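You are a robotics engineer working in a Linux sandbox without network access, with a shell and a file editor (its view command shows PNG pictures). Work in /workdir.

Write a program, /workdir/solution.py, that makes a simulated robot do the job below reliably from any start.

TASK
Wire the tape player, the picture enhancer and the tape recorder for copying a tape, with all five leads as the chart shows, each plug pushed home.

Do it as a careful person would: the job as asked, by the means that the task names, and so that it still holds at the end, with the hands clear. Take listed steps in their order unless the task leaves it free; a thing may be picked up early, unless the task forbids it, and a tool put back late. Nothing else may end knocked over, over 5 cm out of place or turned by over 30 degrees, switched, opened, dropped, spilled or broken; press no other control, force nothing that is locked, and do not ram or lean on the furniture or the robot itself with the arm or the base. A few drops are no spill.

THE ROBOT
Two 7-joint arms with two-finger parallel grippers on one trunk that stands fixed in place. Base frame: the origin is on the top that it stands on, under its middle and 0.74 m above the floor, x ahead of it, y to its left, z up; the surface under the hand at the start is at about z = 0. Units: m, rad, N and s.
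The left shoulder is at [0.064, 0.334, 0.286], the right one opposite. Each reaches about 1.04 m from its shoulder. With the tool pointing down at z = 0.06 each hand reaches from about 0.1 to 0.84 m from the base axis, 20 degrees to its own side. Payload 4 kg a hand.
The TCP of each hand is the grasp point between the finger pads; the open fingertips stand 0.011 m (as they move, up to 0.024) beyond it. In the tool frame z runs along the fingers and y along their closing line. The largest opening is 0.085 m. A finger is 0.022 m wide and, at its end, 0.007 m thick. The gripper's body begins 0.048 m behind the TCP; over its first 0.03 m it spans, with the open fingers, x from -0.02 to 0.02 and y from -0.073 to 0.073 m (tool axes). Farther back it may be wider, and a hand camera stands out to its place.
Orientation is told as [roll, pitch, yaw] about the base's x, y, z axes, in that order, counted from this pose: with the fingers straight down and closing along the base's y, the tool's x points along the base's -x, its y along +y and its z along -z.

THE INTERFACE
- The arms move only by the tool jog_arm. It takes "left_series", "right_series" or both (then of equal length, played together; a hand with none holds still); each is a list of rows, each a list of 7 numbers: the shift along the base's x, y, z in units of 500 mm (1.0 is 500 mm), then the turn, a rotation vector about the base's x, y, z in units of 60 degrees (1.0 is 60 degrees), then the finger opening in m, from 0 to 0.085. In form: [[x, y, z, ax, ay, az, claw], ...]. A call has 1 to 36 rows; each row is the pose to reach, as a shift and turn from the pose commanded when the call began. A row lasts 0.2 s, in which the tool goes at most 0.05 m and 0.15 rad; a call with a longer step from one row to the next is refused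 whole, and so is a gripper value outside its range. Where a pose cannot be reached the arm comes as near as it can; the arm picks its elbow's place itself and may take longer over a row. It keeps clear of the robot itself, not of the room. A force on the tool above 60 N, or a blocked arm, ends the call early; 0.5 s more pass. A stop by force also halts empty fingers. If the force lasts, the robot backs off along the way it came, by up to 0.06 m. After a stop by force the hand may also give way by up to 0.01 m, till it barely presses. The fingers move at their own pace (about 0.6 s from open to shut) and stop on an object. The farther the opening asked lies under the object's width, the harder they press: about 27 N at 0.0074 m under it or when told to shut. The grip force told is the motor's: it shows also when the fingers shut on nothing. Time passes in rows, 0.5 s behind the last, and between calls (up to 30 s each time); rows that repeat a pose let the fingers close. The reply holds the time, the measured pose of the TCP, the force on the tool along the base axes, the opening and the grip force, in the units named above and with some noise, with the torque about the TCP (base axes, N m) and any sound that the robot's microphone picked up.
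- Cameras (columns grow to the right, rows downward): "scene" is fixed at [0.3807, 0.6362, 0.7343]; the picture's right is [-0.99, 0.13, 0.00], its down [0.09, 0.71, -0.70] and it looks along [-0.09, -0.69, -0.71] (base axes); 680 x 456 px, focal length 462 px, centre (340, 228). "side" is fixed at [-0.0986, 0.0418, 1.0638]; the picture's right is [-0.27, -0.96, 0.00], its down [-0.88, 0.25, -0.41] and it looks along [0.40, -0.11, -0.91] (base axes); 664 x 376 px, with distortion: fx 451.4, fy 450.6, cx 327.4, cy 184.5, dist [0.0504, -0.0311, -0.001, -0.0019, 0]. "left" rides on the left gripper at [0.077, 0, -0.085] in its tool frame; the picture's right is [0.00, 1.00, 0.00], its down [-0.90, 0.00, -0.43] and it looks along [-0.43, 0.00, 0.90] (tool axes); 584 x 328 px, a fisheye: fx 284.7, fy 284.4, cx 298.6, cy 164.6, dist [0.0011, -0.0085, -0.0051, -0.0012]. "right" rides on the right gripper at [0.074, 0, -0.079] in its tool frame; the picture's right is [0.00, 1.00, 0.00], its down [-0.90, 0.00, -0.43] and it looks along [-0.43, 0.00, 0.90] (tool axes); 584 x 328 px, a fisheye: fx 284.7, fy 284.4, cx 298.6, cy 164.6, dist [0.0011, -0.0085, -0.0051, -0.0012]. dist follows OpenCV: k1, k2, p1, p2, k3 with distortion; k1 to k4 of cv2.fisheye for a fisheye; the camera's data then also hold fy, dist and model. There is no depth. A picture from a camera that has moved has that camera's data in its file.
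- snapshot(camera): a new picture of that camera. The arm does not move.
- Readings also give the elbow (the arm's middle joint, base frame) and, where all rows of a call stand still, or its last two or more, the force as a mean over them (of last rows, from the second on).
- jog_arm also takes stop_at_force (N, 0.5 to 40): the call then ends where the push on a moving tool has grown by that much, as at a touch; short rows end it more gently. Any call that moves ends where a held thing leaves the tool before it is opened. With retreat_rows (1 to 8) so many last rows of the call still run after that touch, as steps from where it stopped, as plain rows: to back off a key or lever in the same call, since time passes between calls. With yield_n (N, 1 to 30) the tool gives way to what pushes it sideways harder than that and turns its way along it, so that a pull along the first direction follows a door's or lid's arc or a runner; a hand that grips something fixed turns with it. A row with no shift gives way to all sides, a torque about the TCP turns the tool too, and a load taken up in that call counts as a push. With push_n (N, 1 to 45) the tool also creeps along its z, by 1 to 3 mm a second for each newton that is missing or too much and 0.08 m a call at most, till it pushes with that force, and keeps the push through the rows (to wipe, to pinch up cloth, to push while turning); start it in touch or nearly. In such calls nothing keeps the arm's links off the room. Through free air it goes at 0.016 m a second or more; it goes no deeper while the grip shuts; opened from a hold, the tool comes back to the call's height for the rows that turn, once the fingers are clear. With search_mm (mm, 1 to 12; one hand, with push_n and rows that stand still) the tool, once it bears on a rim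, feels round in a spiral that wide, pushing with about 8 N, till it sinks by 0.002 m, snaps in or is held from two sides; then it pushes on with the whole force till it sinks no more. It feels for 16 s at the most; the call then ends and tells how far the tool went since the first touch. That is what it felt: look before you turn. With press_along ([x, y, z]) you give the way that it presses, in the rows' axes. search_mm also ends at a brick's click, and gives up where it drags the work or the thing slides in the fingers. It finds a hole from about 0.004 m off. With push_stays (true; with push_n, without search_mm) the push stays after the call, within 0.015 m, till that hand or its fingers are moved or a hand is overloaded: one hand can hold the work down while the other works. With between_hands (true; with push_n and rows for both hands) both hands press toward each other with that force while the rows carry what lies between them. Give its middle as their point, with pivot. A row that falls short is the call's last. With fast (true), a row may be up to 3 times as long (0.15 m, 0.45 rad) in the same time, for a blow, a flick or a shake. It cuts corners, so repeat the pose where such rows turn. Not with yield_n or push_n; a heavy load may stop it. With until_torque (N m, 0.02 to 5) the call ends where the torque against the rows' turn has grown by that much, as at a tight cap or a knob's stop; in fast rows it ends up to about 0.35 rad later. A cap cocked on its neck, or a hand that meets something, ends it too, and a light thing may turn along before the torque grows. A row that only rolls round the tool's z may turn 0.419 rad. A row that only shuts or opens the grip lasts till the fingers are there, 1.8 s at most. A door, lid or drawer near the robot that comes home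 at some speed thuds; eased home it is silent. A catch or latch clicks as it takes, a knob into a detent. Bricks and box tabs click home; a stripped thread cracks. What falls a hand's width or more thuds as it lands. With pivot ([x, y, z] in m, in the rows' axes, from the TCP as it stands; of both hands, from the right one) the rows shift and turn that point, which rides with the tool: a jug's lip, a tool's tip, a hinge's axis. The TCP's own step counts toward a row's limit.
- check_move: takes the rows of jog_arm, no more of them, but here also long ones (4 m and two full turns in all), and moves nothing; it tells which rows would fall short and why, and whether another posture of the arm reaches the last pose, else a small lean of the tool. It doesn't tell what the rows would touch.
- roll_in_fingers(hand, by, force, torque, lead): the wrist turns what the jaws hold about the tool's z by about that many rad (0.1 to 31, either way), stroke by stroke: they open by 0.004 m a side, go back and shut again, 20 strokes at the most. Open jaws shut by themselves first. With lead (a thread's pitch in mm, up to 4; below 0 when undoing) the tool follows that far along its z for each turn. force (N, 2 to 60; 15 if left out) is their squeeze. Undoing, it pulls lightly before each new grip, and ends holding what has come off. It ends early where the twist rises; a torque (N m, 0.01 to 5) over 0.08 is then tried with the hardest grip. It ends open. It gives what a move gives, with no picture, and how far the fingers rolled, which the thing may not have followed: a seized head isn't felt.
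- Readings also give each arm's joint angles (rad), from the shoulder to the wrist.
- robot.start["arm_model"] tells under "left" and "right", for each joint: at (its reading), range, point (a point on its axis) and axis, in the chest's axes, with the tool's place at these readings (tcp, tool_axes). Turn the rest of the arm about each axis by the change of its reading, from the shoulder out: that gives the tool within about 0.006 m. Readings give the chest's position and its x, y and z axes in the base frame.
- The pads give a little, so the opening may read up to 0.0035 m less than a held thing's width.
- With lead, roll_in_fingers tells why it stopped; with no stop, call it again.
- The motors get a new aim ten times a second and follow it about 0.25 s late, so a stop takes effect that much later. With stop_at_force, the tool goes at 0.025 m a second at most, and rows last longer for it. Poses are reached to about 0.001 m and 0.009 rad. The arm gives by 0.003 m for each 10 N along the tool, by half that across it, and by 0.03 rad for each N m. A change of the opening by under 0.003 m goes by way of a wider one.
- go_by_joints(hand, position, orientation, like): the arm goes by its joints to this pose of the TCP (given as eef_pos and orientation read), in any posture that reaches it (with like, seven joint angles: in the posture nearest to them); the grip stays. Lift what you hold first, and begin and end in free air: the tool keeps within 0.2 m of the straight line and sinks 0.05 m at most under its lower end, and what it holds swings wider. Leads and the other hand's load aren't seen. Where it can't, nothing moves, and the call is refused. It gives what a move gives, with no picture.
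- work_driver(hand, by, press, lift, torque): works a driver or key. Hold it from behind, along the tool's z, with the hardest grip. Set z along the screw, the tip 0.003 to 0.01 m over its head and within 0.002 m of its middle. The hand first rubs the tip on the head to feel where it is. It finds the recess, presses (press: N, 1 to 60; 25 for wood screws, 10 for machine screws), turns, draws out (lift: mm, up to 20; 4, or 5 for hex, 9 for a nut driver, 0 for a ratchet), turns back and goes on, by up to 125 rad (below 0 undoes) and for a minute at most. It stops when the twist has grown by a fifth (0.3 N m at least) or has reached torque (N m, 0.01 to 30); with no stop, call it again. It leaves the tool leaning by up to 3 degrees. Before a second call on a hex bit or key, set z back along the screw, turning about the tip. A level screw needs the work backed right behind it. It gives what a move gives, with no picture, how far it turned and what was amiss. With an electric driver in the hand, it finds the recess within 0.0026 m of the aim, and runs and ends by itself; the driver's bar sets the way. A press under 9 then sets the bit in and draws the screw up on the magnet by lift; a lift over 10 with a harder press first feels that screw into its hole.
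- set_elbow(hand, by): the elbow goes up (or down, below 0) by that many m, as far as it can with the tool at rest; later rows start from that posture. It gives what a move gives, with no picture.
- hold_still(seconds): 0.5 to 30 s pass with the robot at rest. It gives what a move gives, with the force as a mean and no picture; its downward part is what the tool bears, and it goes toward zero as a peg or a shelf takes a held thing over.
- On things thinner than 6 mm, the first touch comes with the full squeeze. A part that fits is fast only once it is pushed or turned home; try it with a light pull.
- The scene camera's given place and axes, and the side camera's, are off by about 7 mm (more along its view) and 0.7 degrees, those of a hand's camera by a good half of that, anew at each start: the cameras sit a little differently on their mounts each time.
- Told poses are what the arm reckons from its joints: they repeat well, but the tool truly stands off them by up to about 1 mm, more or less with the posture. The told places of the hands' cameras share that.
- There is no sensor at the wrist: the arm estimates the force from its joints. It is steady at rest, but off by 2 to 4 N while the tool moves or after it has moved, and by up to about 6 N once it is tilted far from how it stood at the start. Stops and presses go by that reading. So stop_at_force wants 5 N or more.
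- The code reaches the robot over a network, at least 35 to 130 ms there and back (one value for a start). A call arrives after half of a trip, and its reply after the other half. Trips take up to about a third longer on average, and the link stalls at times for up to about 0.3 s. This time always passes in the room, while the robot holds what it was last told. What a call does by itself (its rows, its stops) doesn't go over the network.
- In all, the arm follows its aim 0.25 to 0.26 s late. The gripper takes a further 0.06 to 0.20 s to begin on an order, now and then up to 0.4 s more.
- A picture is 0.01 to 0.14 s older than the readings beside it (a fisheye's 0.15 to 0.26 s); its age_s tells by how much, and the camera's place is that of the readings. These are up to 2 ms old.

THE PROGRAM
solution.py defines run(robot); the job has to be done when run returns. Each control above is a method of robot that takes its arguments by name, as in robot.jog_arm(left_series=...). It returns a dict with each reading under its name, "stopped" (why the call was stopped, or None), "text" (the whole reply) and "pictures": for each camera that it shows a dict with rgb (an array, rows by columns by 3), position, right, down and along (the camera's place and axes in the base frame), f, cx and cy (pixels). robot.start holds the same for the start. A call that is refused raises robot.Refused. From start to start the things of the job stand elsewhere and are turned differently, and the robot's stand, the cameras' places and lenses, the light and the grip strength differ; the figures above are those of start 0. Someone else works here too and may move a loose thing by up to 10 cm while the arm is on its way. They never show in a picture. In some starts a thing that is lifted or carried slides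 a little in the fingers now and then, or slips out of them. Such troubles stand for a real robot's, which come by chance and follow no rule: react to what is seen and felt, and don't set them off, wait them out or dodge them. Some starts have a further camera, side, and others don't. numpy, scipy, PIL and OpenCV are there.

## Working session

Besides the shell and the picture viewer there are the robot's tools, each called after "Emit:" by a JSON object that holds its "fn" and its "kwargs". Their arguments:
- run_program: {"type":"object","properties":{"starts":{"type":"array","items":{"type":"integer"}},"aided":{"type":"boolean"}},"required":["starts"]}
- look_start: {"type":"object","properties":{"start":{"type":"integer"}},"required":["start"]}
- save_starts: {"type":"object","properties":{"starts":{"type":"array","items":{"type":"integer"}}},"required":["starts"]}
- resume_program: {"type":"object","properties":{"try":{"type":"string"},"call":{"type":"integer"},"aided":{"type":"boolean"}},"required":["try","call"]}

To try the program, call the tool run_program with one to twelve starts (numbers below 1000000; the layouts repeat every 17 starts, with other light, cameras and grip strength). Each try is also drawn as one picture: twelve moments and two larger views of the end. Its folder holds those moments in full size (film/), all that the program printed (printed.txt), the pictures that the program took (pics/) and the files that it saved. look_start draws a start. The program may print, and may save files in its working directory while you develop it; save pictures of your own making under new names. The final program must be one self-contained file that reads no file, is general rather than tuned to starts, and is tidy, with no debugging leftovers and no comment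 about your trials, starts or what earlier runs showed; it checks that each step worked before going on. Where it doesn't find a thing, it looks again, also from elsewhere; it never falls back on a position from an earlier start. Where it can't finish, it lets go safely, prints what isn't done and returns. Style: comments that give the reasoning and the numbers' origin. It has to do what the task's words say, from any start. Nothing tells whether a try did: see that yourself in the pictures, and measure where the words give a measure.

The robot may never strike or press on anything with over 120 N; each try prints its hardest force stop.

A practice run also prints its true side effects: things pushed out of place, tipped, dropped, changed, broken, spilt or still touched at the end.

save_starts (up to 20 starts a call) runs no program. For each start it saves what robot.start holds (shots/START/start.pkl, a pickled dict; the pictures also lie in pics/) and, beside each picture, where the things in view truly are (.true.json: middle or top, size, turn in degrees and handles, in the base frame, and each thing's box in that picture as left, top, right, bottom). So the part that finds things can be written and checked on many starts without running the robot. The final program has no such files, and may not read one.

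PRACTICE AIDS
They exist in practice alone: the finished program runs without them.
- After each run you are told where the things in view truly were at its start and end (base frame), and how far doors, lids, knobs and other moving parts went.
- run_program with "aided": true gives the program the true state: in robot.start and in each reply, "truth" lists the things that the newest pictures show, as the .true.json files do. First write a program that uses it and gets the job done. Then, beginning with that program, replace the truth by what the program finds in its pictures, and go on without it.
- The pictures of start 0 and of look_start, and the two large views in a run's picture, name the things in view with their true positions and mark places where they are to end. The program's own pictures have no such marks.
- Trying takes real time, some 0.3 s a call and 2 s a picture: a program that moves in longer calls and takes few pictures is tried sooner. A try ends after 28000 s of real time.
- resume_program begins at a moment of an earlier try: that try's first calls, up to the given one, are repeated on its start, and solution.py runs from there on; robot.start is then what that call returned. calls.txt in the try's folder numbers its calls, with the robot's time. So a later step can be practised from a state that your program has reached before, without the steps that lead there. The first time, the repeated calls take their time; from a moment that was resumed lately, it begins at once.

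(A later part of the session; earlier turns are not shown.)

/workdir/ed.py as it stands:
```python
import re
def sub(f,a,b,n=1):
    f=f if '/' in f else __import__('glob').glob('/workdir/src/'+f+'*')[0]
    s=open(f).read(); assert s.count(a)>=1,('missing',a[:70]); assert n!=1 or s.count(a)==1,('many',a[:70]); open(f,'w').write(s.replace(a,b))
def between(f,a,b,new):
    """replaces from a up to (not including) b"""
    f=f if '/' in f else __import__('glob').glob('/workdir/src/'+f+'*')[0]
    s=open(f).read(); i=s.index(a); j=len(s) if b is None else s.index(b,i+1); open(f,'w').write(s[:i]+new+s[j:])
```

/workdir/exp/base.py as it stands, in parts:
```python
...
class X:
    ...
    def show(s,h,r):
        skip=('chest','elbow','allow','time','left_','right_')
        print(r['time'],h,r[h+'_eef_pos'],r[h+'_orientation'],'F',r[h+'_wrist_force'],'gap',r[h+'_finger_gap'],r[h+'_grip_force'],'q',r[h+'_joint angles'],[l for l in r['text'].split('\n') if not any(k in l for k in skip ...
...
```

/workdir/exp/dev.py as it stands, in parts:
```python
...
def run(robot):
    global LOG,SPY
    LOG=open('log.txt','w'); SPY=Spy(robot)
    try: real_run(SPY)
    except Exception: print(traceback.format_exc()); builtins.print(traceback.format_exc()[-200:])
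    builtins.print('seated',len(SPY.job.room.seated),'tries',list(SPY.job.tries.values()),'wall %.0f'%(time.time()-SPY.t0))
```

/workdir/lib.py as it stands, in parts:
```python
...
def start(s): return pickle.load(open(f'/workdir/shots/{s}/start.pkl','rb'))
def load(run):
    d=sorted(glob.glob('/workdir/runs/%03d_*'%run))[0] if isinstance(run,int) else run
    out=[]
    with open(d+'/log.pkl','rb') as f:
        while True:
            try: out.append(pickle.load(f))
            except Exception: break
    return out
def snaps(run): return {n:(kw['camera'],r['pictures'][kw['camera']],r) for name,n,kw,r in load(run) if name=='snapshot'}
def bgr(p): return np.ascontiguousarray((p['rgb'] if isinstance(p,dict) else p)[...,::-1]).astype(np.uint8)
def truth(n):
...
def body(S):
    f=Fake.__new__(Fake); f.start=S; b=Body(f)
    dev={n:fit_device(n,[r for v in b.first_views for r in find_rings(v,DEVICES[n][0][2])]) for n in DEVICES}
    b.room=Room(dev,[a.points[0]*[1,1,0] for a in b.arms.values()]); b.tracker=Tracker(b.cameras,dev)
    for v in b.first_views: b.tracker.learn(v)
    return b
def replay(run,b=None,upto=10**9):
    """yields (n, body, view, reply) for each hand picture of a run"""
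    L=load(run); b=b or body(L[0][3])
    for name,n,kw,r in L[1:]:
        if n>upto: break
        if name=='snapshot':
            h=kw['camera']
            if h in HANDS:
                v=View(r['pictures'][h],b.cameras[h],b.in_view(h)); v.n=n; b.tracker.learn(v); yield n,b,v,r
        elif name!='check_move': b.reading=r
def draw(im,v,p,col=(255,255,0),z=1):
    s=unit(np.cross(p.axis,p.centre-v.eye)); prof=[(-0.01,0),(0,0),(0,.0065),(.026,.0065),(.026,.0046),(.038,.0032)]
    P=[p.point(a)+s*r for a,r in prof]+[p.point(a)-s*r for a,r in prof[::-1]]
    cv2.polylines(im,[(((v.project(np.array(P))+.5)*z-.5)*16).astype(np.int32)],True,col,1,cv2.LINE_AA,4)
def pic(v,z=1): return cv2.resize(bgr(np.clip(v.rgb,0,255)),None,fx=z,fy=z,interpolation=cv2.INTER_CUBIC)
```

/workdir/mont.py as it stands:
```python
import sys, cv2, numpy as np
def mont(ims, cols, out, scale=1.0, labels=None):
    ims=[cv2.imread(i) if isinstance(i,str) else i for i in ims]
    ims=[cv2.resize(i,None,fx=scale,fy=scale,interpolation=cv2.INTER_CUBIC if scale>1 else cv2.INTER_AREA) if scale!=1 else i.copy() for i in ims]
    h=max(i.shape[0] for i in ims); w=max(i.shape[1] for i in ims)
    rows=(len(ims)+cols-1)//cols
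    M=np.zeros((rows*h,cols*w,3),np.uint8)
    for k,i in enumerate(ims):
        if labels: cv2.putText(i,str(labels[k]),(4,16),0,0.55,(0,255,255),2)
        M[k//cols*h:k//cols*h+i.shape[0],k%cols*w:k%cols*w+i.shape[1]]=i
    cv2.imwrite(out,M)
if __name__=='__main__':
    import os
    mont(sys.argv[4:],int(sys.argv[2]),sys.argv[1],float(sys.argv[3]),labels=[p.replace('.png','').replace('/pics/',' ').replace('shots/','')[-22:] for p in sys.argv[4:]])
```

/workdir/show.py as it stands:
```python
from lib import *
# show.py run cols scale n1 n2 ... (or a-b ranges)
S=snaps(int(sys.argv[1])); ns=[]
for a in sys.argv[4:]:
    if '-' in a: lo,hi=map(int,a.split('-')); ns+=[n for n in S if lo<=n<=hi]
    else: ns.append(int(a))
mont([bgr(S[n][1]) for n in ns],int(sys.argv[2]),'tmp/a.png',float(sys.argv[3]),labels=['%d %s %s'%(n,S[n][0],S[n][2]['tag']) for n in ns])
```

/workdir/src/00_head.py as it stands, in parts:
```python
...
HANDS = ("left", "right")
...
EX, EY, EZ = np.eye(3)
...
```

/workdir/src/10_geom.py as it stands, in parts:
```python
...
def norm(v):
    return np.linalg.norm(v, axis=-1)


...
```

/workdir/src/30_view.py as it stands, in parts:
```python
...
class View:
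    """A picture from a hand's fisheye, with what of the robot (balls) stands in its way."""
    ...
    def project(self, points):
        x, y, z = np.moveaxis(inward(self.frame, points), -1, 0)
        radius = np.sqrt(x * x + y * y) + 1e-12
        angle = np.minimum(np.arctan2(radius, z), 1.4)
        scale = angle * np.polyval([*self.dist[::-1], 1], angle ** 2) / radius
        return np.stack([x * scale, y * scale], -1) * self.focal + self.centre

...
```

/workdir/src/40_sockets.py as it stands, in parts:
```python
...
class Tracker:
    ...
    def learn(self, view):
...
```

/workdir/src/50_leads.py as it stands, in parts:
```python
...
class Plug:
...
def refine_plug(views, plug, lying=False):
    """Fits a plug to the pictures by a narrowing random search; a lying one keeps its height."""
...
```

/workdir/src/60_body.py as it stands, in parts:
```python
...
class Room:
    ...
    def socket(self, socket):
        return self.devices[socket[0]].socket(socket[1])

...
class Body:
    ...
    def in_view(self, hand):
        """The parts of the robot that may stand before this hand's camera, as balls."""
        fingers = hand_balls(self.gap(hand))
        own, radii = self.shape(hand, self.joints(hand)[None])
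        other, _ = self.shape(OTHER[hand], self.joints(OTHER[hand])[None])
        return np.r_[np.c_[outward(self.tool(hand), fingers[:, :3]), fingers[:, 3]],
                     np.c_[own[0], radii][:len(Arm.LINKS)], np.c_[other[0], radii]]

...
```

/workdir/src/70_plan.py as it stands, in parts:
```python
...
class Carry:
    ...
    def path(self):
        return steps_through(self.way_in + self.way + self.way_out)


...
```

```bash
cd /workdir && cat > lg.sh <<'E'
#!/bin/bash
# lg.sh run start : short log
grep -v '^      \|^  File\|^    [a-z^~]\|^Traceback' /workdir/runs/$(printf %03d $1)_start$2/log.txt | sed 's/  */ /g' | cut -c1-${3:-190}
E
chmod +x lg.sh; for s in 1 4; do echo "--- $s"; ./lg.sh 8 $s; done
```

```text
--- 1
== #14 t15 yellow ('player', 'VIDEO OUT') 1
 guess #14 yellow [0.2894 0.2138 0.0065] head 82 match 0.61
 PLUG #21 [0.2909 0.214 0.0065] head 83 tilt 0 match 0.70 err [-1.1 1. -0.5] yaw 167.0 tilt 90
 SEAT left roll 0 lean 58 skew -24 rev 0 st 0.019 side 75 to [0.412 0.077 0.095] cost 3.05
 #32 51.5 push_home jog left [0.4168, 0.0918, 0.1049] F [-1.4, 0.3, 1.6] gap 0.0129 heard: snap stopped in row 17 (left hand): the force on the tool changed by as much as was asked; the comm
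 home #36 ('player', 'VIDEO OUT') 0.0024999999999999996
Setback: the plug does not stand home.
== #36 t55 yellow ('player', 'VIDEO OUT') 2
 guess #36 yellow [0.2909 0.214 0.0074] head 83 match 0.70
 guess #42 yellow [0.4121 0.0766 0.09 ] head -180 match 1.00
 PLUG #48 [0.4038 0.0659 0.1186] head -131 tilt -57 match 0.49 err [ -9.2 -12.1 28.6] yaw -109.0 tilt 3
 SEAT left roll -30 lean 58 skew 0 rev 0 st 0.019 side 75 to [0.412 0.077 0.094] cost 0.28
Setback: the plug is not where it was measured.
== #53 t77 yellow ('player', 'VIDEO OUT') 3
 guess #53 yellow [0.4038 0.0659 0.1186] head -131 match 0.49
 PLUG #60 [0.4059 0.0915 0.0895] head -57 tilt 67 match 0.49 err [-7.1 13.5 -0.5] yaw -109.0 tilt 3
 SHIFT right roll 30 lean -25 skew 0 rev 1 st 0.013 side -158 to [0.19 0.132 0.011] cost 0.62
Setback: the plug is not where it was measured.
== #67 t104 yellow ('enhancer', 'IN') 1
 guess #67 yellow [ 0.2431 -0.1258 0.0065] head -98 match 0.63
 PLUG #73 [ 0.2497 -0.133 0.0078] head -129 tilt -4 match 0.74 err [-1.3 -2. -0.2] yaw 153.0 tilt 86
 SEAT left roll 0 lean 50 skew 0 rev 0 st 0.019 side -105 to [ 0.395 -0.037 0.079] cost 1.03
 #85 135.1 push_home jog left [0.3902, -0.0545, 0.0891] F [0.3, 1.5, 2.4] gap 0.0129 heard: snap stopped in row 16 (left hand): the force on the tool changed by as much as was asked; the com
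 home #89 ('enhancer', 'IN') -0.003
== #89 t139 yellow ('player', 'VIDEO OUT') 4
 guess #89 yellow [0.4059 0.0915 0.0824] head -57 match 0.49
 PLUG #96 [0.4123 0.0793 0.0889] head 120 tilt -81 match 0.49 err [-1.7 1.3 -1.1] yaw -109.0 tilt 3
 SHIFT right roll -30 lean 50 skew 0 rev 0 st 0.019 side 90 to [0.453 0.167 0.086] cost 0.16
Setback: the plug is not where it was measured.
== #101 t160 yellow ('player', 'VIDEO OUT') 5
 guess #101 yellow [0.4123 0.0793 0.0873] head 120 match 0.49
 PLUG #108 [0.4144 0.0774 0.095 ] head -45 tilt -89 match 0.44 err [ 0.4 -0.6 5. ] yaw -109.0 tilt 3
 SEAT left roll -120 lean 58 skew 12 rev 0 st 0.019 side 90 to [0.413 0.076 0.094] cost 0.60
 #115 182.9 carry_out jog left [0.4163, 0.0899, 0.1353] F [0.1, -0.6, 1.1] gap 0.0129 heard: pop
 #120 189.7 push_home jog left [0.4138, 0.0888, 0.1211] F [-2.4, 0.5, 2.4] gap 0.0129 stopped in row 9 (left hand): the force on the tool changed by as much as was asked; the commanded pose 
 #121 193.4 push_home jog left [0.4127, 0.0906, 0.1119] F [-2.34, 0.74, 7.95] gap 0.0129 the left tool went since the first touch: [-0.0006, 0.0022, -0.0088] heard: snap stopped in row 2 (le
 home #125 ('player', 'VIDEO OUT') -0.003
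 home #128 ('player', 'VIDEO OUT') -0.003
 home #133 ('enhancer', 'IN') 0.002
 home #136 ('enhancer', 'IN') 0.0015000000000000005
== #136 t218 green ('recorder', 'VIDEO IN') 1
 guess #136 green [ 0.2821 -0.4432 0.0065] head -92 match 0.76
 PLUG #143 [ 0.2845 -0.4444 0.0065] head -92 tilt 0 match 0.89 err [-0.5 -2.4 -0.5] yaw 1.0 tilt 90
 SEAT right roll 0 lean 58 skew 0 rev 0 st 0.019 side -60 to [ 0.408 -0.211 0.094] cost 1.32
 #155 258.3 push_home jog right [0.416, -0.2241, 0.1058] F [-0.5, -1.2, 1.5] gap 0.0129 heard: snap stopped in row 17 (right hand): the force on the tool changed by as much as was asked; the
 home #159 ('recorder', 'VIDEO IN') 0.001
== #159 t262 green ('enhancer', 'OUT') 1
 guess #159 green [ 0.2972 -0.0974 0.0065] head 87 match 0.74
 guess #166 green [ 0.2962 -0.1171 0.0104] head 34 match 0.86
 PLUG #173 [ 0.2974 -0.1184 0.012 ] head 31 tilt -28 match 0.83 err [ 1.4 -0.4 -0. ] yaw -16.0 tilt 63
 SEAT left roll 0 lean 42 skew 0 rev 0 st 0.019 side 165 to [ 0.397 -0.097 0.08 ] cost 0.62
 #185 314.7 push_home jog left [0.3808, -0.0928, 0.0884] F [-2.3, 0.2, 0.5] gap 0.0129 heard: snap stopped in row 17 (left hand): the force on the tool changed by as much as was asked; the c
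TimeoutError

--- 4
== #14 t14 yellow ('player', 'VIDEO OUT') 1
 guess #14 yellow [0.373 0.4291 0.0065] head 91 match 0.54
 PLUG #20 [0.3738 0.4312 0.0065] head 90 tilt 0 match 0.82 err [-0.2 3.2 -0.5] yaw 4.0 tilt 90
 SHIFT left roll 0 lean -25 skew 0 rev 1 st 0.007 side 112 to [0.304 0.491 0.008] cost 0.18
== #32 t39 yellow ('player', 'VIDEO OUT') 2
 guess #32 yellow [0.3063 0.4852 0.0075] head 112 match 1.00
 PLUG #38 [0.3063 0.4856 0.0065] head 110 tilt 0 match 0.85 err [-0.7 2.6 -0.5] yaw 32.0 tilt 90
 SEAT left roll 0 lean 58 skew 0 rev 0 st 0.019 side 75 to [0.45 0.156 0.094] cost 0.52
 #51 75.6 push_home jog left [0.4529, 0.1701, 0.1067] F [0.3, -0.2, -3.6] gap 0.0128 stopped in row 14 (left hand): the force on the tool changed by as much as was asked; the commanded pose 
 #52 77.2 push_home jog left [0.453, 0.1702, 0.1051] F [-1.17, 0.87, 9.62] gap 0.0128 the left tool went since the first touch: [0.0003, -0.0002, -0.0016] heard: snap stopped in row 2 (left 
 home #56 ('player', 'VIDEO OUT') 0.001
== #56 t81 yellow ('enhancer', 'IN') 1
 guess #56 yellow [0.3566 0.1954 0.0065] head -90 match 0.73
 guess #63 yellow [0.3796 0.1322 0.024 ] head -95 match 0.48
 PLUG #71 [0.3793 0.1119 0.0117] head -85 tilt -26 match 0.76 err [ 0.3 -1.1 -0.3] yaw 174.0 tilt 63
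 SEAT right roll 30 lean 58 skew 0 rev 0 st 0.019 side -75 to [0.478 0.021 0.079] cost 0.46
 #83 131.6 push_home jog right [0.4824, 0.0046, 0.0912] F [-0.9, 0.1, 13.7] gap 0.0128 heard: snap
 home #87 ('enhancer', 'IN') 0.003
Setback: the plug does not stand home.
== #87 t136 yellow ('enhancer', 'IN') 2
 guess #87 yellow [0.4773 0.0199 0.075 ] head -180 match 1.00
 PLUG #93 [0.4801 0.0245 0.0754] head 70 tilt -79 match 0.54 err [2.1 4.5 1.4] yaw -155.0 tilt 1
 SEAT right roll 150 lean 58 skew 0 rev 0 st 0.019 side -75 to [0.477 0.02 0.08 ] cost 0.00
 #102 159.7 carry_out jog right [0.4818, 0.0084, 0.1146] F [-0.4, 2.5, -2.0] gap 0.0128 heard: pop
 #105 163.4 push_home jog right [0.4797, 0.0086, 0.0994] F [0.2, 0.3, 0.3] gap 0.0128 stopped in row 10 (right hand): the force on the tool changed by as much as was asked; the commanded pos
 #106 173.9 push_home jog right [0.4848, -0.0011, 0.0943] F [-0.57, 1.08, 6.54] gap 0.0128 the right tool went since the first touch: [0.0051, -0.0098, -0.005] stopped in row 2 (right hand):
 #109 178.7 lay_back jog right [0.4842, -0.0067, 0.0864] F [-0.3, 1.3, -0.3] gap 0.0128 stopped in row 3 (right hand): the force on the tool changed by as much as was asked; the commanded po
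Setback: the plug did not snap in.
 home #115 ('player', 'VIDEO OUT') 0.006000000000000001
 home #118 ('player', 'VIDEO OUT') 0.0024999999999999996
 home #121 ('player', 'VIDEO OUT') 0.0035000000000000005
== #121 t194 yellow ('player', 'VIDEO OUT') 3
 guess #121 yellow [0.4492 0.1548 0.09 ] head -180 match 1.00
 guess #127 yellow [0.4801 0.0245 0.0754] head 70 match 0.54
 PLUG #133 [0.4819 0.0114 0.0759] head -81 tilt 74 match 0.46 err [ 0.9 4.4 -5.1] yaw -144.0 tilt 31
 SHIFT left roll 90 lean -25 skew 0 rev 1 st 0.007 side 68 to [0.498 0.206 0.086] cost 0.03
Setback: the plug is not where it was measured.
== #139 t221 yellow ('player', 'VIDEO OUT') 4
 guess #139 yellow [0.3793 0.1119 0.0115] head -85 match 0.76
 guess #147 yellow [0.4819 0.0114 0.0759] head -81 match 0.46
 PLUG #153 [0.4741 0.0035 0.0734] head -22 tilt -40 match 0.55 err [5.1 2.5 7.4] yaw -73.0 tilt 90
 SHIFT right roll 30 lean 50 skew 0 rev 1 st 0.019 side 45 to [0.51 0.147 0.086] cost 0.15
 #157 249.7 take jog right [0.4701, -0.0071, 0.0994] F [1.2, 1.0, -1.3] gap 0.024 stopped in row 8 (right hand): the force on the tool changed by as much as was asked; the commanded pose now
Setback: the fingers came down on something.
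== #159 t252 yellow ('player', 'VIDEO OUT') 5
 guess #159 yellow [0.4741 0.0035 0.0679] head -22 match 0.55
 PLUG #165 [0.4705 0.0023 0.0694] head 12 tilt -9 match 0.54 err [1.5 0.3 3.4] yaw -78.0 tilt 90
 SEAT left roll 0 lean 50 skew 0 rev 0 st 0.019 side 75 to [0.449 0.155 0.094] cost 0.82
 #178 288.5 push_home jog left [0.4605, 0.1697, 0.1132] F [-0.5, 2.1, 4.8] gap 0.0128 heard: pop stopped in row 10 (left hand): the force on the tool changed by as much as was asked; the com
 #179 305.6 push_home jog left [0.4548, 0.1724, 0.1065] F [-1.11, -0.31, 10.52] gap 0.0128 the left tool went since the first touch: [-0.0055, 0.0029, -0.0063]
TimeoutError
```

```bash
cd /workdir && cat > tmp/e.py <<'E'
import sys; sys.path.insert(0,'/workdir')
from ed import *
between('/workdir/lib.py','def load(run)','def bgr(','''def load(run):
    d=sorted(glob.glob('/workdir/runs/%03d_*'%run))[0] if isinstance(run,int) else '/workdir/runs/%03d_start%s'%(int(run.split('.')[0]),run.split('.')[1])
    out=[]
    with open(d+'/log.pkl','rb') as f:
        while True:
            try: out.append(pickle.load(f))
            except Exception: break
    return out
def snaps(run): return {n:(kw['camera'],r['pictures'][kw['camera']],r) for name,n,kw,r in load(run) if name=='snapshot'}
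''')
between('/workdir/lib.py','def replay(','def draw(','''def replay(run,b=None,upto=10**9):
    """yields (n, body, view, reply) for each hand picture of a run, and (n, body, kind, data) for notes"""
    L=load(run); b=b or body(L[0][3])
    for name,n,kw,r in L[1:]:
        if n>upto: break
        if name=='snapshot':
            h=kw['camera']
            if h in HANDS:
                b.room.seated=dict(r.get('seated',{}))
                v=View(r['pictures'][h],b.cameras[h],b.in_view(h)); v.n=n; v.truth=r.get('truth',[]); v.tag=r.get('tag'); b.tracker.learn(v); yield n,b,v,r
        elif name=='note': yield n,b,kw,r
        elif name!='check_move': b.reading=r
def crop(im,v,p,z,w=110,h=None):
    c=(v.project(p)+.5)*z-.5; return cv2.getRectSubPix(im,(int(w*z),int((h or w)*z)),(float(c[0]),float(c[1])))
''')
sub('/workdir/show.py','snaps(int(sys.argv[1]))','snaps(sys.argv[1])')
E
python3 tmp/e.py; cat > h1.py <<'E'
from lib import *
ims=[];lab=[]
for s in (0,1,4,7,10,12):
    H=[(int(m[1]),(m[2],m[3]),m[4]) for m in re.finditer(r"home #(\d+) \('(\w+)', '([\w ]+)'\) (\S+)",open(f'runs/008_start{s}/log.txt').read())][:4]
    for n,b,v,r in replay(f'8.{s}',upto=H[-1][0]):
        for k,so,h in H:
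            if k==n and isinstance(v,View):
                im=pic(v,2); f=b.room.socket(so); draw(im,v,Plug('',f+0.013*EZ,-EZ),z=2); ims.append(crop(im,v,f+0.015*EZ,2,115,125)); lab.append(f'{s} #{n} {h[:6]}')
mont(ims,6,'tmp/a.png',1,lab)
E
python3 h1.py; for s in 0 12; do echo "--- $s"; ./lg.sh 8 $s 150; done
```

```text
--- 0
== #15 t20 yellow ('player', 'VIDEO OUT') 1
 guess #15 yellow [0.2788 0.321 0.0065] head 87 match 0.55
 PLUG #22 [0.2798 0.3218 0.0065] head 88 tilt 0 match 0.76 err [-0.2 -0.2 -0.5] yaw 2.0 tilt 90
 SEAT left roll 0 lean 42 skew 0 rev 0 st 0.019 side 60 to [0.359 0.033 0.094] cost 1.14
 #37 66.3 push_home jog left [0.3692, 0.0503, 0.1043] F [1.7, -0.2, 3.3] gap 0.0127 heard: snap stopped in row 15 (left hand): the force on the tool c
 home #41 ('player', 'VIDEO OUT') -0.002
== #41 t70 yellow ('enhancer', 'IN') 1
 guess #41 yellow [ 0.27 -0.0215 0.0065] head -92 match 0.59
 guess #48 yellow [ 0.2728 -0.0686 0.008 ] head -61 match 0.73
 PLUG #54 [ 0.2731 -0.0691 0.0065] head -61 tilt 0 match 0.62 err [ 0.1 -1.1 -0.5] yaw -152.0 tilt 90
 SEAT right roll 0 lean 50 skew 0 rev 0 st 0.019 side -75 to [ 0.356 -0.084 0.08 ] cost 0.39
 #65 108.8 push_home jog right [0.3614, -0.1005, 0.0906] F [1.7, -0.1, 3.3] gap 0.0127 heard: snap stopped in row 15 (right hand): the force on the to
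 home #69 ('enhancer', 'IN') -0.003
== #69 t113 green ('recorder', 'VIDEO IN') 1
 guess #69 green [ 0.373 -0.5085 0.0065] head -71 match 0.64
 PLUG #78 [ 0.3734 -0.5118 0.0065] head -71 tilt 0 match 0.87 err [-0.6 -1.8 -0.5] yaw 22.0 tilt 90
 SHIFT right roll 0 lean 0 skew 0 rev 1 st 0.007 side -113 to [ 0.304 -0.639 0.008] cost 1.36
Setback: the plug is not where it was measured.
== #85 t149 green ('recorder', 'VIDEO IN') 2
 guess #85 green [ 0.3734 -0.5118 0.0065] head -71 match 0.87
 PLUG #91 [ 0.3742 -0.5118 0.0065] head -71 tilt 0 match 0.88 err [ 0.2 -1.8 -0.5] yaw 22.0 tilt 90
 SHIFT right roll 0 lean 0 skew 0 rev 1 st 0.007 side -135 to [ 0.221 -0.611 0.008] cost 0.50
Setback: the plug is not where it was measured.
== #96 t163 green ('recorder', 'VIDEO IN') 3
 guess #96 green [ 0.3742 -0.5118 0.0065] head -71 match 0.88
 PLUG #102 [ 0.374 -0.5119 0.0065] head -71 tilt 0 match 0.88 err [ 0. -1.9 -0.5] yaw 22.0 tilt 90
 SHIFT right roll 0 lean 0 skew 0 rev 1 st 0.007 side -135 to [ 0.221 -0.611 0.008] cost 0.58
 #111 185.7 carry_out jog right [0.2227, -0.6069, 0.0289] F [4.2, 4.9, -0.4] gap 0.0127 stopped in row 7 (right hand): the force on the tool changed b
== #114 t191 green ('enhancer', 'OUT') 1
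 guess #114 green [ 0.2556 -0.3126 0.0065] head 107 match 0.71
 guess #120 green [ 0.2255 -0.6064 0.0075] head -135 match 1.00
 PLUG #126 [ 0.2323 -0.599 0.0065] head -115 tilt 0 match 0.85 err [-0.7 -1. -0.5] yaw -22.0 tilt 92
Setback: no way to take the green plug where it lies.
== #126 t211 green ('recorder', 'VIDEO IN') 4
 guess #126 green [ 0.2323 -0.599 0.0062] head -115 match 0.85
 PLUG #132 [ 0.232 -0.5991 0.0073] head -116 tilt 3 match 0.82 err [-1. -1.1 0.3] yaw -22.0 tilt 92
 SHIFT right roll 0 lean 0 skew 0 rev 1 st 0.013 side -158 to [ 0.165 -0.613 0.008] cost 0.83
 #142 242.8 carry_out jog right [0.1638, -0.6141, 0.0277] F [1.2, 0.0, 1.9] gap 0.0127 stopped in row 8 (right hand): the force on the tool changed by
== #145 t246 green ('enhancer', 'OUT') 2
 guess #145 green [ 0.1645 -0.6126 0.0075] head -157 match 1.00
 PLUG #151 [ 0.165 -0.6179 0.0065] head -144 tilt 0 match 0.85 err [-2. -1.9 0.5] yaw -54.0 tilt 90
 SEAT right roll 0 lean 58 skew -12 rev 0 st 0.019 side -75 to [ 0.358 -0.144 0.08 ] cost 4.06
Setback: no clear way for the right arm.
== #151 t254 green ('recorder', 'VIDEO IN') 5
 guess #151 green [ 0.165 -0.6179 0.0051] head -144 match 0.85
 PLUG #157 [ 0.1651 -0.6179 0.0065] head -144 tilt 0 match 0.84 err [-1.9 -1.9 0.5] yaw -54.0 tilt 90
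 SEAT right roll 0 lean 50 skew -12 rev 0 st 0.019 side -75 to [ 0.318 -0.312 0.094] cost 1.60
Setback: no clear way for the right arm.
== #157 t269 green ('enhancer', 'OUT') 3
 guess #157 green [ 0.1651 -0.6179 0.0059] head -144 match 0.84
 PLUG #164 [ 0.165 -0.6177 0.0065] head -144 tilt 0 match 0.83 err [-2. -1.7 0.5] yaw -54.0 tilt 90
 SEAT right roll 0 lean 58 skew -12 rev 0 st 0.019 side -75 to [ 0.358 -0.144 0.08 ] cost 4.10
 #175 306.5 carry_out jog right [0.1801, -0.6089, 0.1727] F [0.8, 0.7, -2.5] gap 0.0 stopped in row 8 (right hand): the held thing left the tool; the 
Setback: the right arm did not get there (stopped in row 8 (right hand): the held thing left the tool; the commanded pose is now the measured one).
== #177 t309 green ('recorder', 'VIDEO IN') 6
 guess #177 green [ 0.165 -0.6177 0.0059] head -144 match 0.83
 guess #183 green [ 0.2 -0.6665 0.0061] head -95 match 0.77
 PLUG #189 [ 0.2002 -0.6669 0.0065] head -95 tilt 0 match 0.83 err [-0.8 -1.9 -0.5] yaw -5.0 tilt 90
 SEAT right roll 0 lean 50 skew -24 rev 0 st 0.019 side -90 to [ 0.318 -0.312 0.094] cost 2.42
 #196 337.7 carry_out jog right [0.205, -0.6516, 0.2068] F [1.4, 0.5, -2.0] gap 0.0 heard: thud stopped in row 9 (right hand): the held thing left the
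Setback: the right arm did not get there (stopped in row 9 (right hand): the held thing left the tool; the commanded pose is now the measured one).
== #198 t340 red ('player', 'SOUND 2') 1
 guess #198 red [0.2227 0.264 0.0065] head 84 match 0.76
TimeoutError

--- 12
== #14 t15 yellow ('player', 'VIDEO OUT') 1
 guess #14 yellow [0.3542 0.3946 0.0065] head 93 match 0.66
 PLUG #20 [0.3544 0.3977 0.0065] head 93 tilt 0 match 0.78 err [ 1.4 0.7 -0.5] yaw 7.0 tilt 90
 SEAT left roll 0 lean 58 skew -12 rev 0 st 0.019 side 60 to [0.465 0.142 0.094] cost 0.73
 #34 55.2 push_home jog left [0.4729, 0.1581, 0.1059] F [2.1, 1.5, 2.4] gap 0.0128 heard: snap stopped in row 16 (left hand): the force on the tool ch
 home #38 ('player', 'VIDEO OUT') 0.003
Setback: the plug does not stand home.
== #38 t59 yellow ('player', 'VIDEO OUT') 2
 guess #38 yellow [0.3544 0.3977 0.0051] head 93 match 0.78
 guess #44 yellow [0.4648 0.1445 0.09 ] head -180 match 1.00
 PLUG #50 [0.4662 0.1517 0.106 ] head 58 tilt -71 match 0.53 err [ 1.2 6.7 17. ] yaw -108.0 tilt 1
 SEAT left roll -30 lean 58 skew 0 rev 0 st 0.019 side 60 to [0.465 0.144 0.094] cost 0.16
Setback: the plug is not where it was measured.
== #56 t86 yellow ('player', 'VIDEO OUT') 3
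 guess #56 yellow [0.4662 0.1517 0.106 ] head 58 match 0.53
 PLUG #62 [0.4679 0.1411 0.0953] head -35 tilt -76 match 0.41 err [ 2.9 -3.9 6.3] yaw -108.0 tilt 1
 SEAT left roll -90 lean 58 skew 0 rev 0 st 0.019 side 60 to [0.465 0.144 0.095] cost 0.20
Setback: the plug is not where it was measured.
== #67 t98 yellow ('enhancer', 'IN') 1
 guess #67 yellow [0.3738 0.049 0.0065] head -87 match 0.65
 guess #73 yellow [0.3768 0.0288 0.011 ] head -36 match 0.68
 PLUG #79 [0.3766 0.0289 0.012 ] head -37 tilt -26 match 0.74 err [ 1.6 -2.1 -0. ] yaw 179.0 tilt 63
 SEAT right roll 0 lean 58 skew 12 rev 0 st 0.019 side -75 to [0.462 0.035 0.08 ] cost 0.30
 #90 133.2 push_home jog right [0.465, 0.0233, 0.0902] F [0.3, 1.2, -0.5] gap 0.0128 heard: snap stopped in row 17 (right hand): the force on the tool
 home #94 ('enhancer', 'IN') -0.003
== #94 t137 yellow ('player', 'VIDEO OUT') 4
 guess #94 yellow [0.4679 0.1411 0.0953] head -35 match 0.41
 PLUG #100 [0.4653 0.1446 0.0934] head 3 tilt -88 match 0.43 err [ 0.3 -0.4 4.4] yaw -108.0 tilt 1
 SHIFT right roll 180 lean 25 skew 0 rev 1 st 0.019 side 158 to [0.296 0.088 0.011] cost 0.29
 #110 167.3 carry_out jog right [0.4479, 0.1425, 0.1323] F [2.0, 0.0, -0.7] gap 0.0128 heard: pop
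 home #120 ('enhancer', 'IN') 0.0024999999999999996
 home #123 ('enhancer', 'IN') 0.003
 home #126 ('enhancer', 'IN') -0.003
== #126 t194 yellow ('player', 'VIDEO OUT') 5
 guess #126 yellow [0.2898 0.0906 0.0105] head 157 match 1.00
 guess #132 yellow [0.2888 0.086 0.0086] head -168 match 0.69
 PLUG #138 [0.2879 0.0857 0.0065] head -168 tilt 0 match 0.72 err [-2.1 -1.3 -0.5] yaw -79.0 tilt 90
 SEAT left roll 0 lean 50 skew 24 rev 0 st 0.019 side 90 to [0.465 0.144 0.094] cost 1.47
 #150 237.7 push_home jog left [0.4655, 0.1625, 0.1075] F [-0.6, 0.7, -0.8] gap 0.0128 heard: snap stopped in row 15 (left hand): the force on the too
 home #154 ('player', 'VIDEO OUT') 0.0024999999999999996
Setback: the plug does not stand home.
== #154 t242 yellow ('player', 'VIDEO OUT') 6
 guess #154 yellow [0.4648 0.1443 0.09 ] head -180 match 1.00
 PLUG #160 [0.4634 0.1533 0.1189] head 92 tilt 36 match 0.56 err [-1.6 9.3 28.9] yaw -151.0 tilt 3
 SEAT right roll -30 lean 42 skew -12 rev 0 st 0.019 side 135 to [0.465 0.144 0.094] cost 1.43
Setback: the plug is not where it was measured.
== #168 t273 green ('recorder', 'VIDEO IN') 1
 guess #168 green [ 0.3833 -0.357 0.0065] head -91 match 0.71
 PLUG #174 [ 0.3814 -0.3536 0.0065] head -92 tilt 0 match 0.83 err [-0.6 -1.6 -0.5] yaw 2.0 tilt 90
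 SHIFT right roll 0 lean -25 skew -25 rev 0 st 0.007 side -90 to [ 0.314 -0.373 0.008] cost 2.00
== #188 t316 green ('recorder', 'VIDEO IN') 2
 guess #188 green [ 0.3139 -0.3671 0.0075] head -90 match 1.00
 PLUG #194 [ 0.3131 -0.3673 0.0065] head -89 tilt 0 match 0.76 err [ 0.1 -1.3 -0.5] yaw 8.0 tilt 90
 SEAT right roll 0 lean 58 skew 0 rev 0 st 0.019 side -75 to [ 0.46 -0.156 0.094] cost 0.38
TimeoutError
```

View /workdir/tmp/a.png

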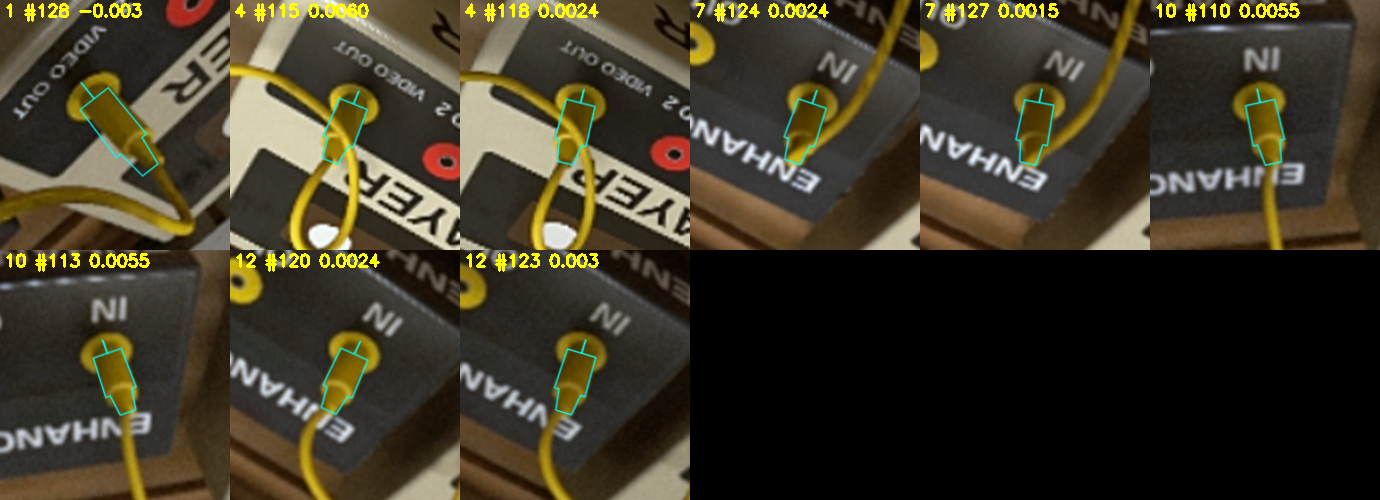

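```bash
cd /workdir && for s in 7 10; do echo "--- $s"; ./lg.sh 8 $s 130 | grep -v guess | head -32; done; python3 - <<'E'
from lib import *
ims=[];lab=[]
for s in (0,12):
    for n,b,v,r in replay(f'8.{s}'):
        if v=='plug': p=Plug(**r['plug'])
        if isinstance(v,View) and v.tag in('take',) and (s==0 or n>170):
            im=pic(v); im[v.free<0.5,2]=110; draw(im,v,p); a=refine_plug([v],p,lying=True); ims.append(im[:,120:470].copy()); lab.append(f'{s} #{n} {a.match:.2f} {1000*norm(a.centre-p.centre):.1f}')
mont(ims[:12],4,'tmp/a.png',0.95,lab)
E
```

```text
--- 7
== #14 t14 yellow ('player', 'VIDEO OUT') 1
 PLUG #22 [0.3663 0.3819 0.0065] head 77 tilt 0 match 0.69 err [-1.7 0.9 0.5] yaw -13.0 tilt 90
 SEAT right roll 0 lean 58 skew -12 rev 0 st 0.019 side 135 to [0.447 0.181 0.094] cost 1.84
 #36 61.6 push_home jog right [0.4363, 0.1925, 0.1066] F [-1.1, -0.6, 15.6] gap 0.0129 heard: snap
 home #40 ('player', 'VIDEO OUT') 0.003
Setback: the plug does not stand home.
== #40 t66 yellow ('player', 'VIDEO OUT') 2
 PLUG #55 [0.4497 0.1856 0.0985] head 102 tilt -79 match 0.47 err [1.7 3.6 9.5] yaw 37.0 tilt 0
 SEAT left roll 0 lean 58 skew 0 rev 0 st 0.019 side 75 to [0.447 0.181 0.094] cost 0.13
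Setback: the plug is not where it was measured.
== #60 t99 yellow ('player', 'VIDEO OUT') 3
 PLUG #66 [0.4506 0.1795 0.0885] head -33 tilt -85 match 0.43 err [ 2.6 -2.5 -0.5] yaw 37.0 tilt 0
 SEAT left roll -90 lean 58 skew 0 rev 0 st 0.019 side 75 to [0.447 0.181 0.094] cost 0.28
Setback: the plug is not where it was measured.
== #71 t114 yellow ('enhancer', 'IN') 1
 PLUG #84 [0.2714 0.0271 0.0065] head -161 tilt 0 match 0.79 err [-2.6 0.1 -0.5] yaw 108.0 tilt 87
 SEAT left roll 0 lean 42 skew 0 rev 0 st 0.019 side -120 to [0.437 0.065 0.08 ] cost 1.25
 #96 158.1 push_home jog left [0.4276, 0.0489, 0.0865] F [-1.5, 0.5, 13.8] gap 0.0129 heard: snap
 home #100 ('enhancer', 'IN') -0.003
== #100 t162 yellow ('player', 'VIDEO OUT') 4
 PLUG #106 [0.4471 0.1795 0.0901] head -96 tilt -79 match 0.44 err [-0.9 -2.5 1.1] yaw 37.0 tilt 1
 SHIFT right roll 60 lean 25 skew 0 rev 0 st 0.019 side 135 to [0.263 0.094 0.011] cost 0.25
 #114 188.5 carry_out jog right [0.4337, 0.1721, 0.129] F [-0.3, 0.9, 4.5] gap 0.0129 heard: pop
 #117 196.4 carry_out jog right [0.2713, 0.0888, 0.03] F [3.7, 0.1, 3.9] gap 0.0129 stopped in row 6 (right hand): the force on th
 home #124 ('enhancer', 'IN') 0.0024999999999999996
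 home #127 ('enhancer', 'IN') 0.0015000000000000005
== #127 t212 yellow ('player', 'VIDEO OUT') 5
 PLUG #146 [0.2524 0.0819 0.0079] head -153 tilt 3 match 0.64 err [-0.6 -0.1 0.9] yaw 117.0 tilt 90
 SEAT left roll 0 lean 50 skew 0 rev 0 st 0.019 side 90 to [0.447 0.181 0.094] cost 1.46
 #162 266.1 push_home jog left [0.4474, 0.1991, 0.1118] F [1.0, -0.4, 1.5] gap 0.0129 stopped in row 13 (left hand): the force on 
 #163 276.2 push_home jog left [0.448, 0.2043, 0.1018] F [0.3, -0.62, 7.89] gap 0.0129 the left tool went since the first touch: [
 home #167 ('player', 'VIDEO OUT') -0.003
--- 10
== #14 t15 yellow ('player', 'VIDEO OUT') 1
 PLUG #20 [0.37 0.4218 0.0065] head 90 tilt 0 match 0.71 err [ 0. -0.2 -0.5] yaw 3.0 tilt 90
 SEAT right roll 0 lean 58 skew -24 rev 0 st 0.019 side 135 to [0.445 0.2 0.094] cost 2.51
 #33 56.8 push_home jog right [0.4344, 0.2115, 0.1066] F [-3.1, -3.9, 12.4] gap 0.0129 heard: snap
 home #37 ('player', 'VIDEO OUT') 0.003
Setback: the plug does not stand home.
== #37 t61 yellow ('player', 'VIDEO OUT') 2
Setback: the left arm refused: it found no way there; nothing moved.
== #41 t68 yellow ('player', 'VIDEO OUT') 3
 PLUG #50 [0.4444 0.1965 0.0981] head -129 tilt -62 match 0.54 err [-1.6 -3.5 9.1] yaw -36.0 tilt 2
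 SEAT left roll 120 lean 50 skew 0 rev 0 st 0.019 side 75 to [0.446 0.201 0.094] cost 0.26
Setback: the fingers, 15.0 mm apart, do not hold the lead as they should.
== #57 t97 yellow ('enhancer', 'IN') 1
 PLUG #69 [0.3705 0.0457 0.0122] head -46 tilt -26 match 0.77 err [ 0.5 -0.3 0.2] yaw 120.0 tilt 63
 SEAT right roll 0 lean 50 skew 12 rev 0 st 0.019 side -75 to [0.46 0.067 0.079] cost 0.69
 #82 140.9 push_home jog right [0.4645, 0.0495, 0.0913] F [1.3, 1.9, 0.0] gap 0.0129 heard: snap stopped in row 17 (right hand): t
 home #86 ('enhancer', 'IN') -0.003
== #86 t145 yellow ('player', 'VIDEO OUT') 4
 PLUG #92 [0.4461 0.1997 0.0947] head 33 tilt -85 match 0.48 err [ 1.1 -0.3 4.7] yaw -36.0 tilt 3
 SHIFT left roll -30 lean 25 skew 0 rev 1 st 0.007 side 90 to [0.5 0.233 0.086] cost 0.17
 #99 169.1 carry_out jog left [0.4553, 0.2135, 0.1223] F [-6.2, 0.5, -1.5] gap 0.0129 heard: pop
 home #110 ('enhancer', 'IN') 0.0055000000000000005
 home #113 ('enhancer', 'IN') 0.0055000000000000005
 home #116 ('enhancer', 'IN') 0.003
== #116 t194 yellow ('enhancer', 'IN') 2
 PLUG #122 [0.4618 0.0676 0.0739] head 48 tilt -46 match 0.53 err [ 1.8 1.6 -0.1] yaw 103.0 tilt 0
 SEAT left roll 0 lean 58 skew 0 rev 0 st 0.019 side -75 to [0.46 0.066 0.08 ] cost 0.19
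 #128 213.8 carry_out jog left [0.4602, 0.0663, 0.1193] F [0.5, -0.1, -0.3] gap 0.0129 heard: pop
 #133 224.5 push_home jog left [0.4638, 0.0542, 0.0919] F [3.0, 2.5, 1.0] gap 0.0129 stopped in row 15 (left hand): the force on t
 #134 241.7 push_home jog left [0.4632, 0.0474, 0.0881] F [2.56, 2.3, 8.46] gap 0.0129 the left tool went since the first touch: [
 #137 249.7 lay_back jog left [0.4689, 0.0791, 0.1025] F [1.5, 0.0, 3.0] gap 0.0129 stopped in row 3 (left hand): the force on the
Setback: the plug did not snap in.
```

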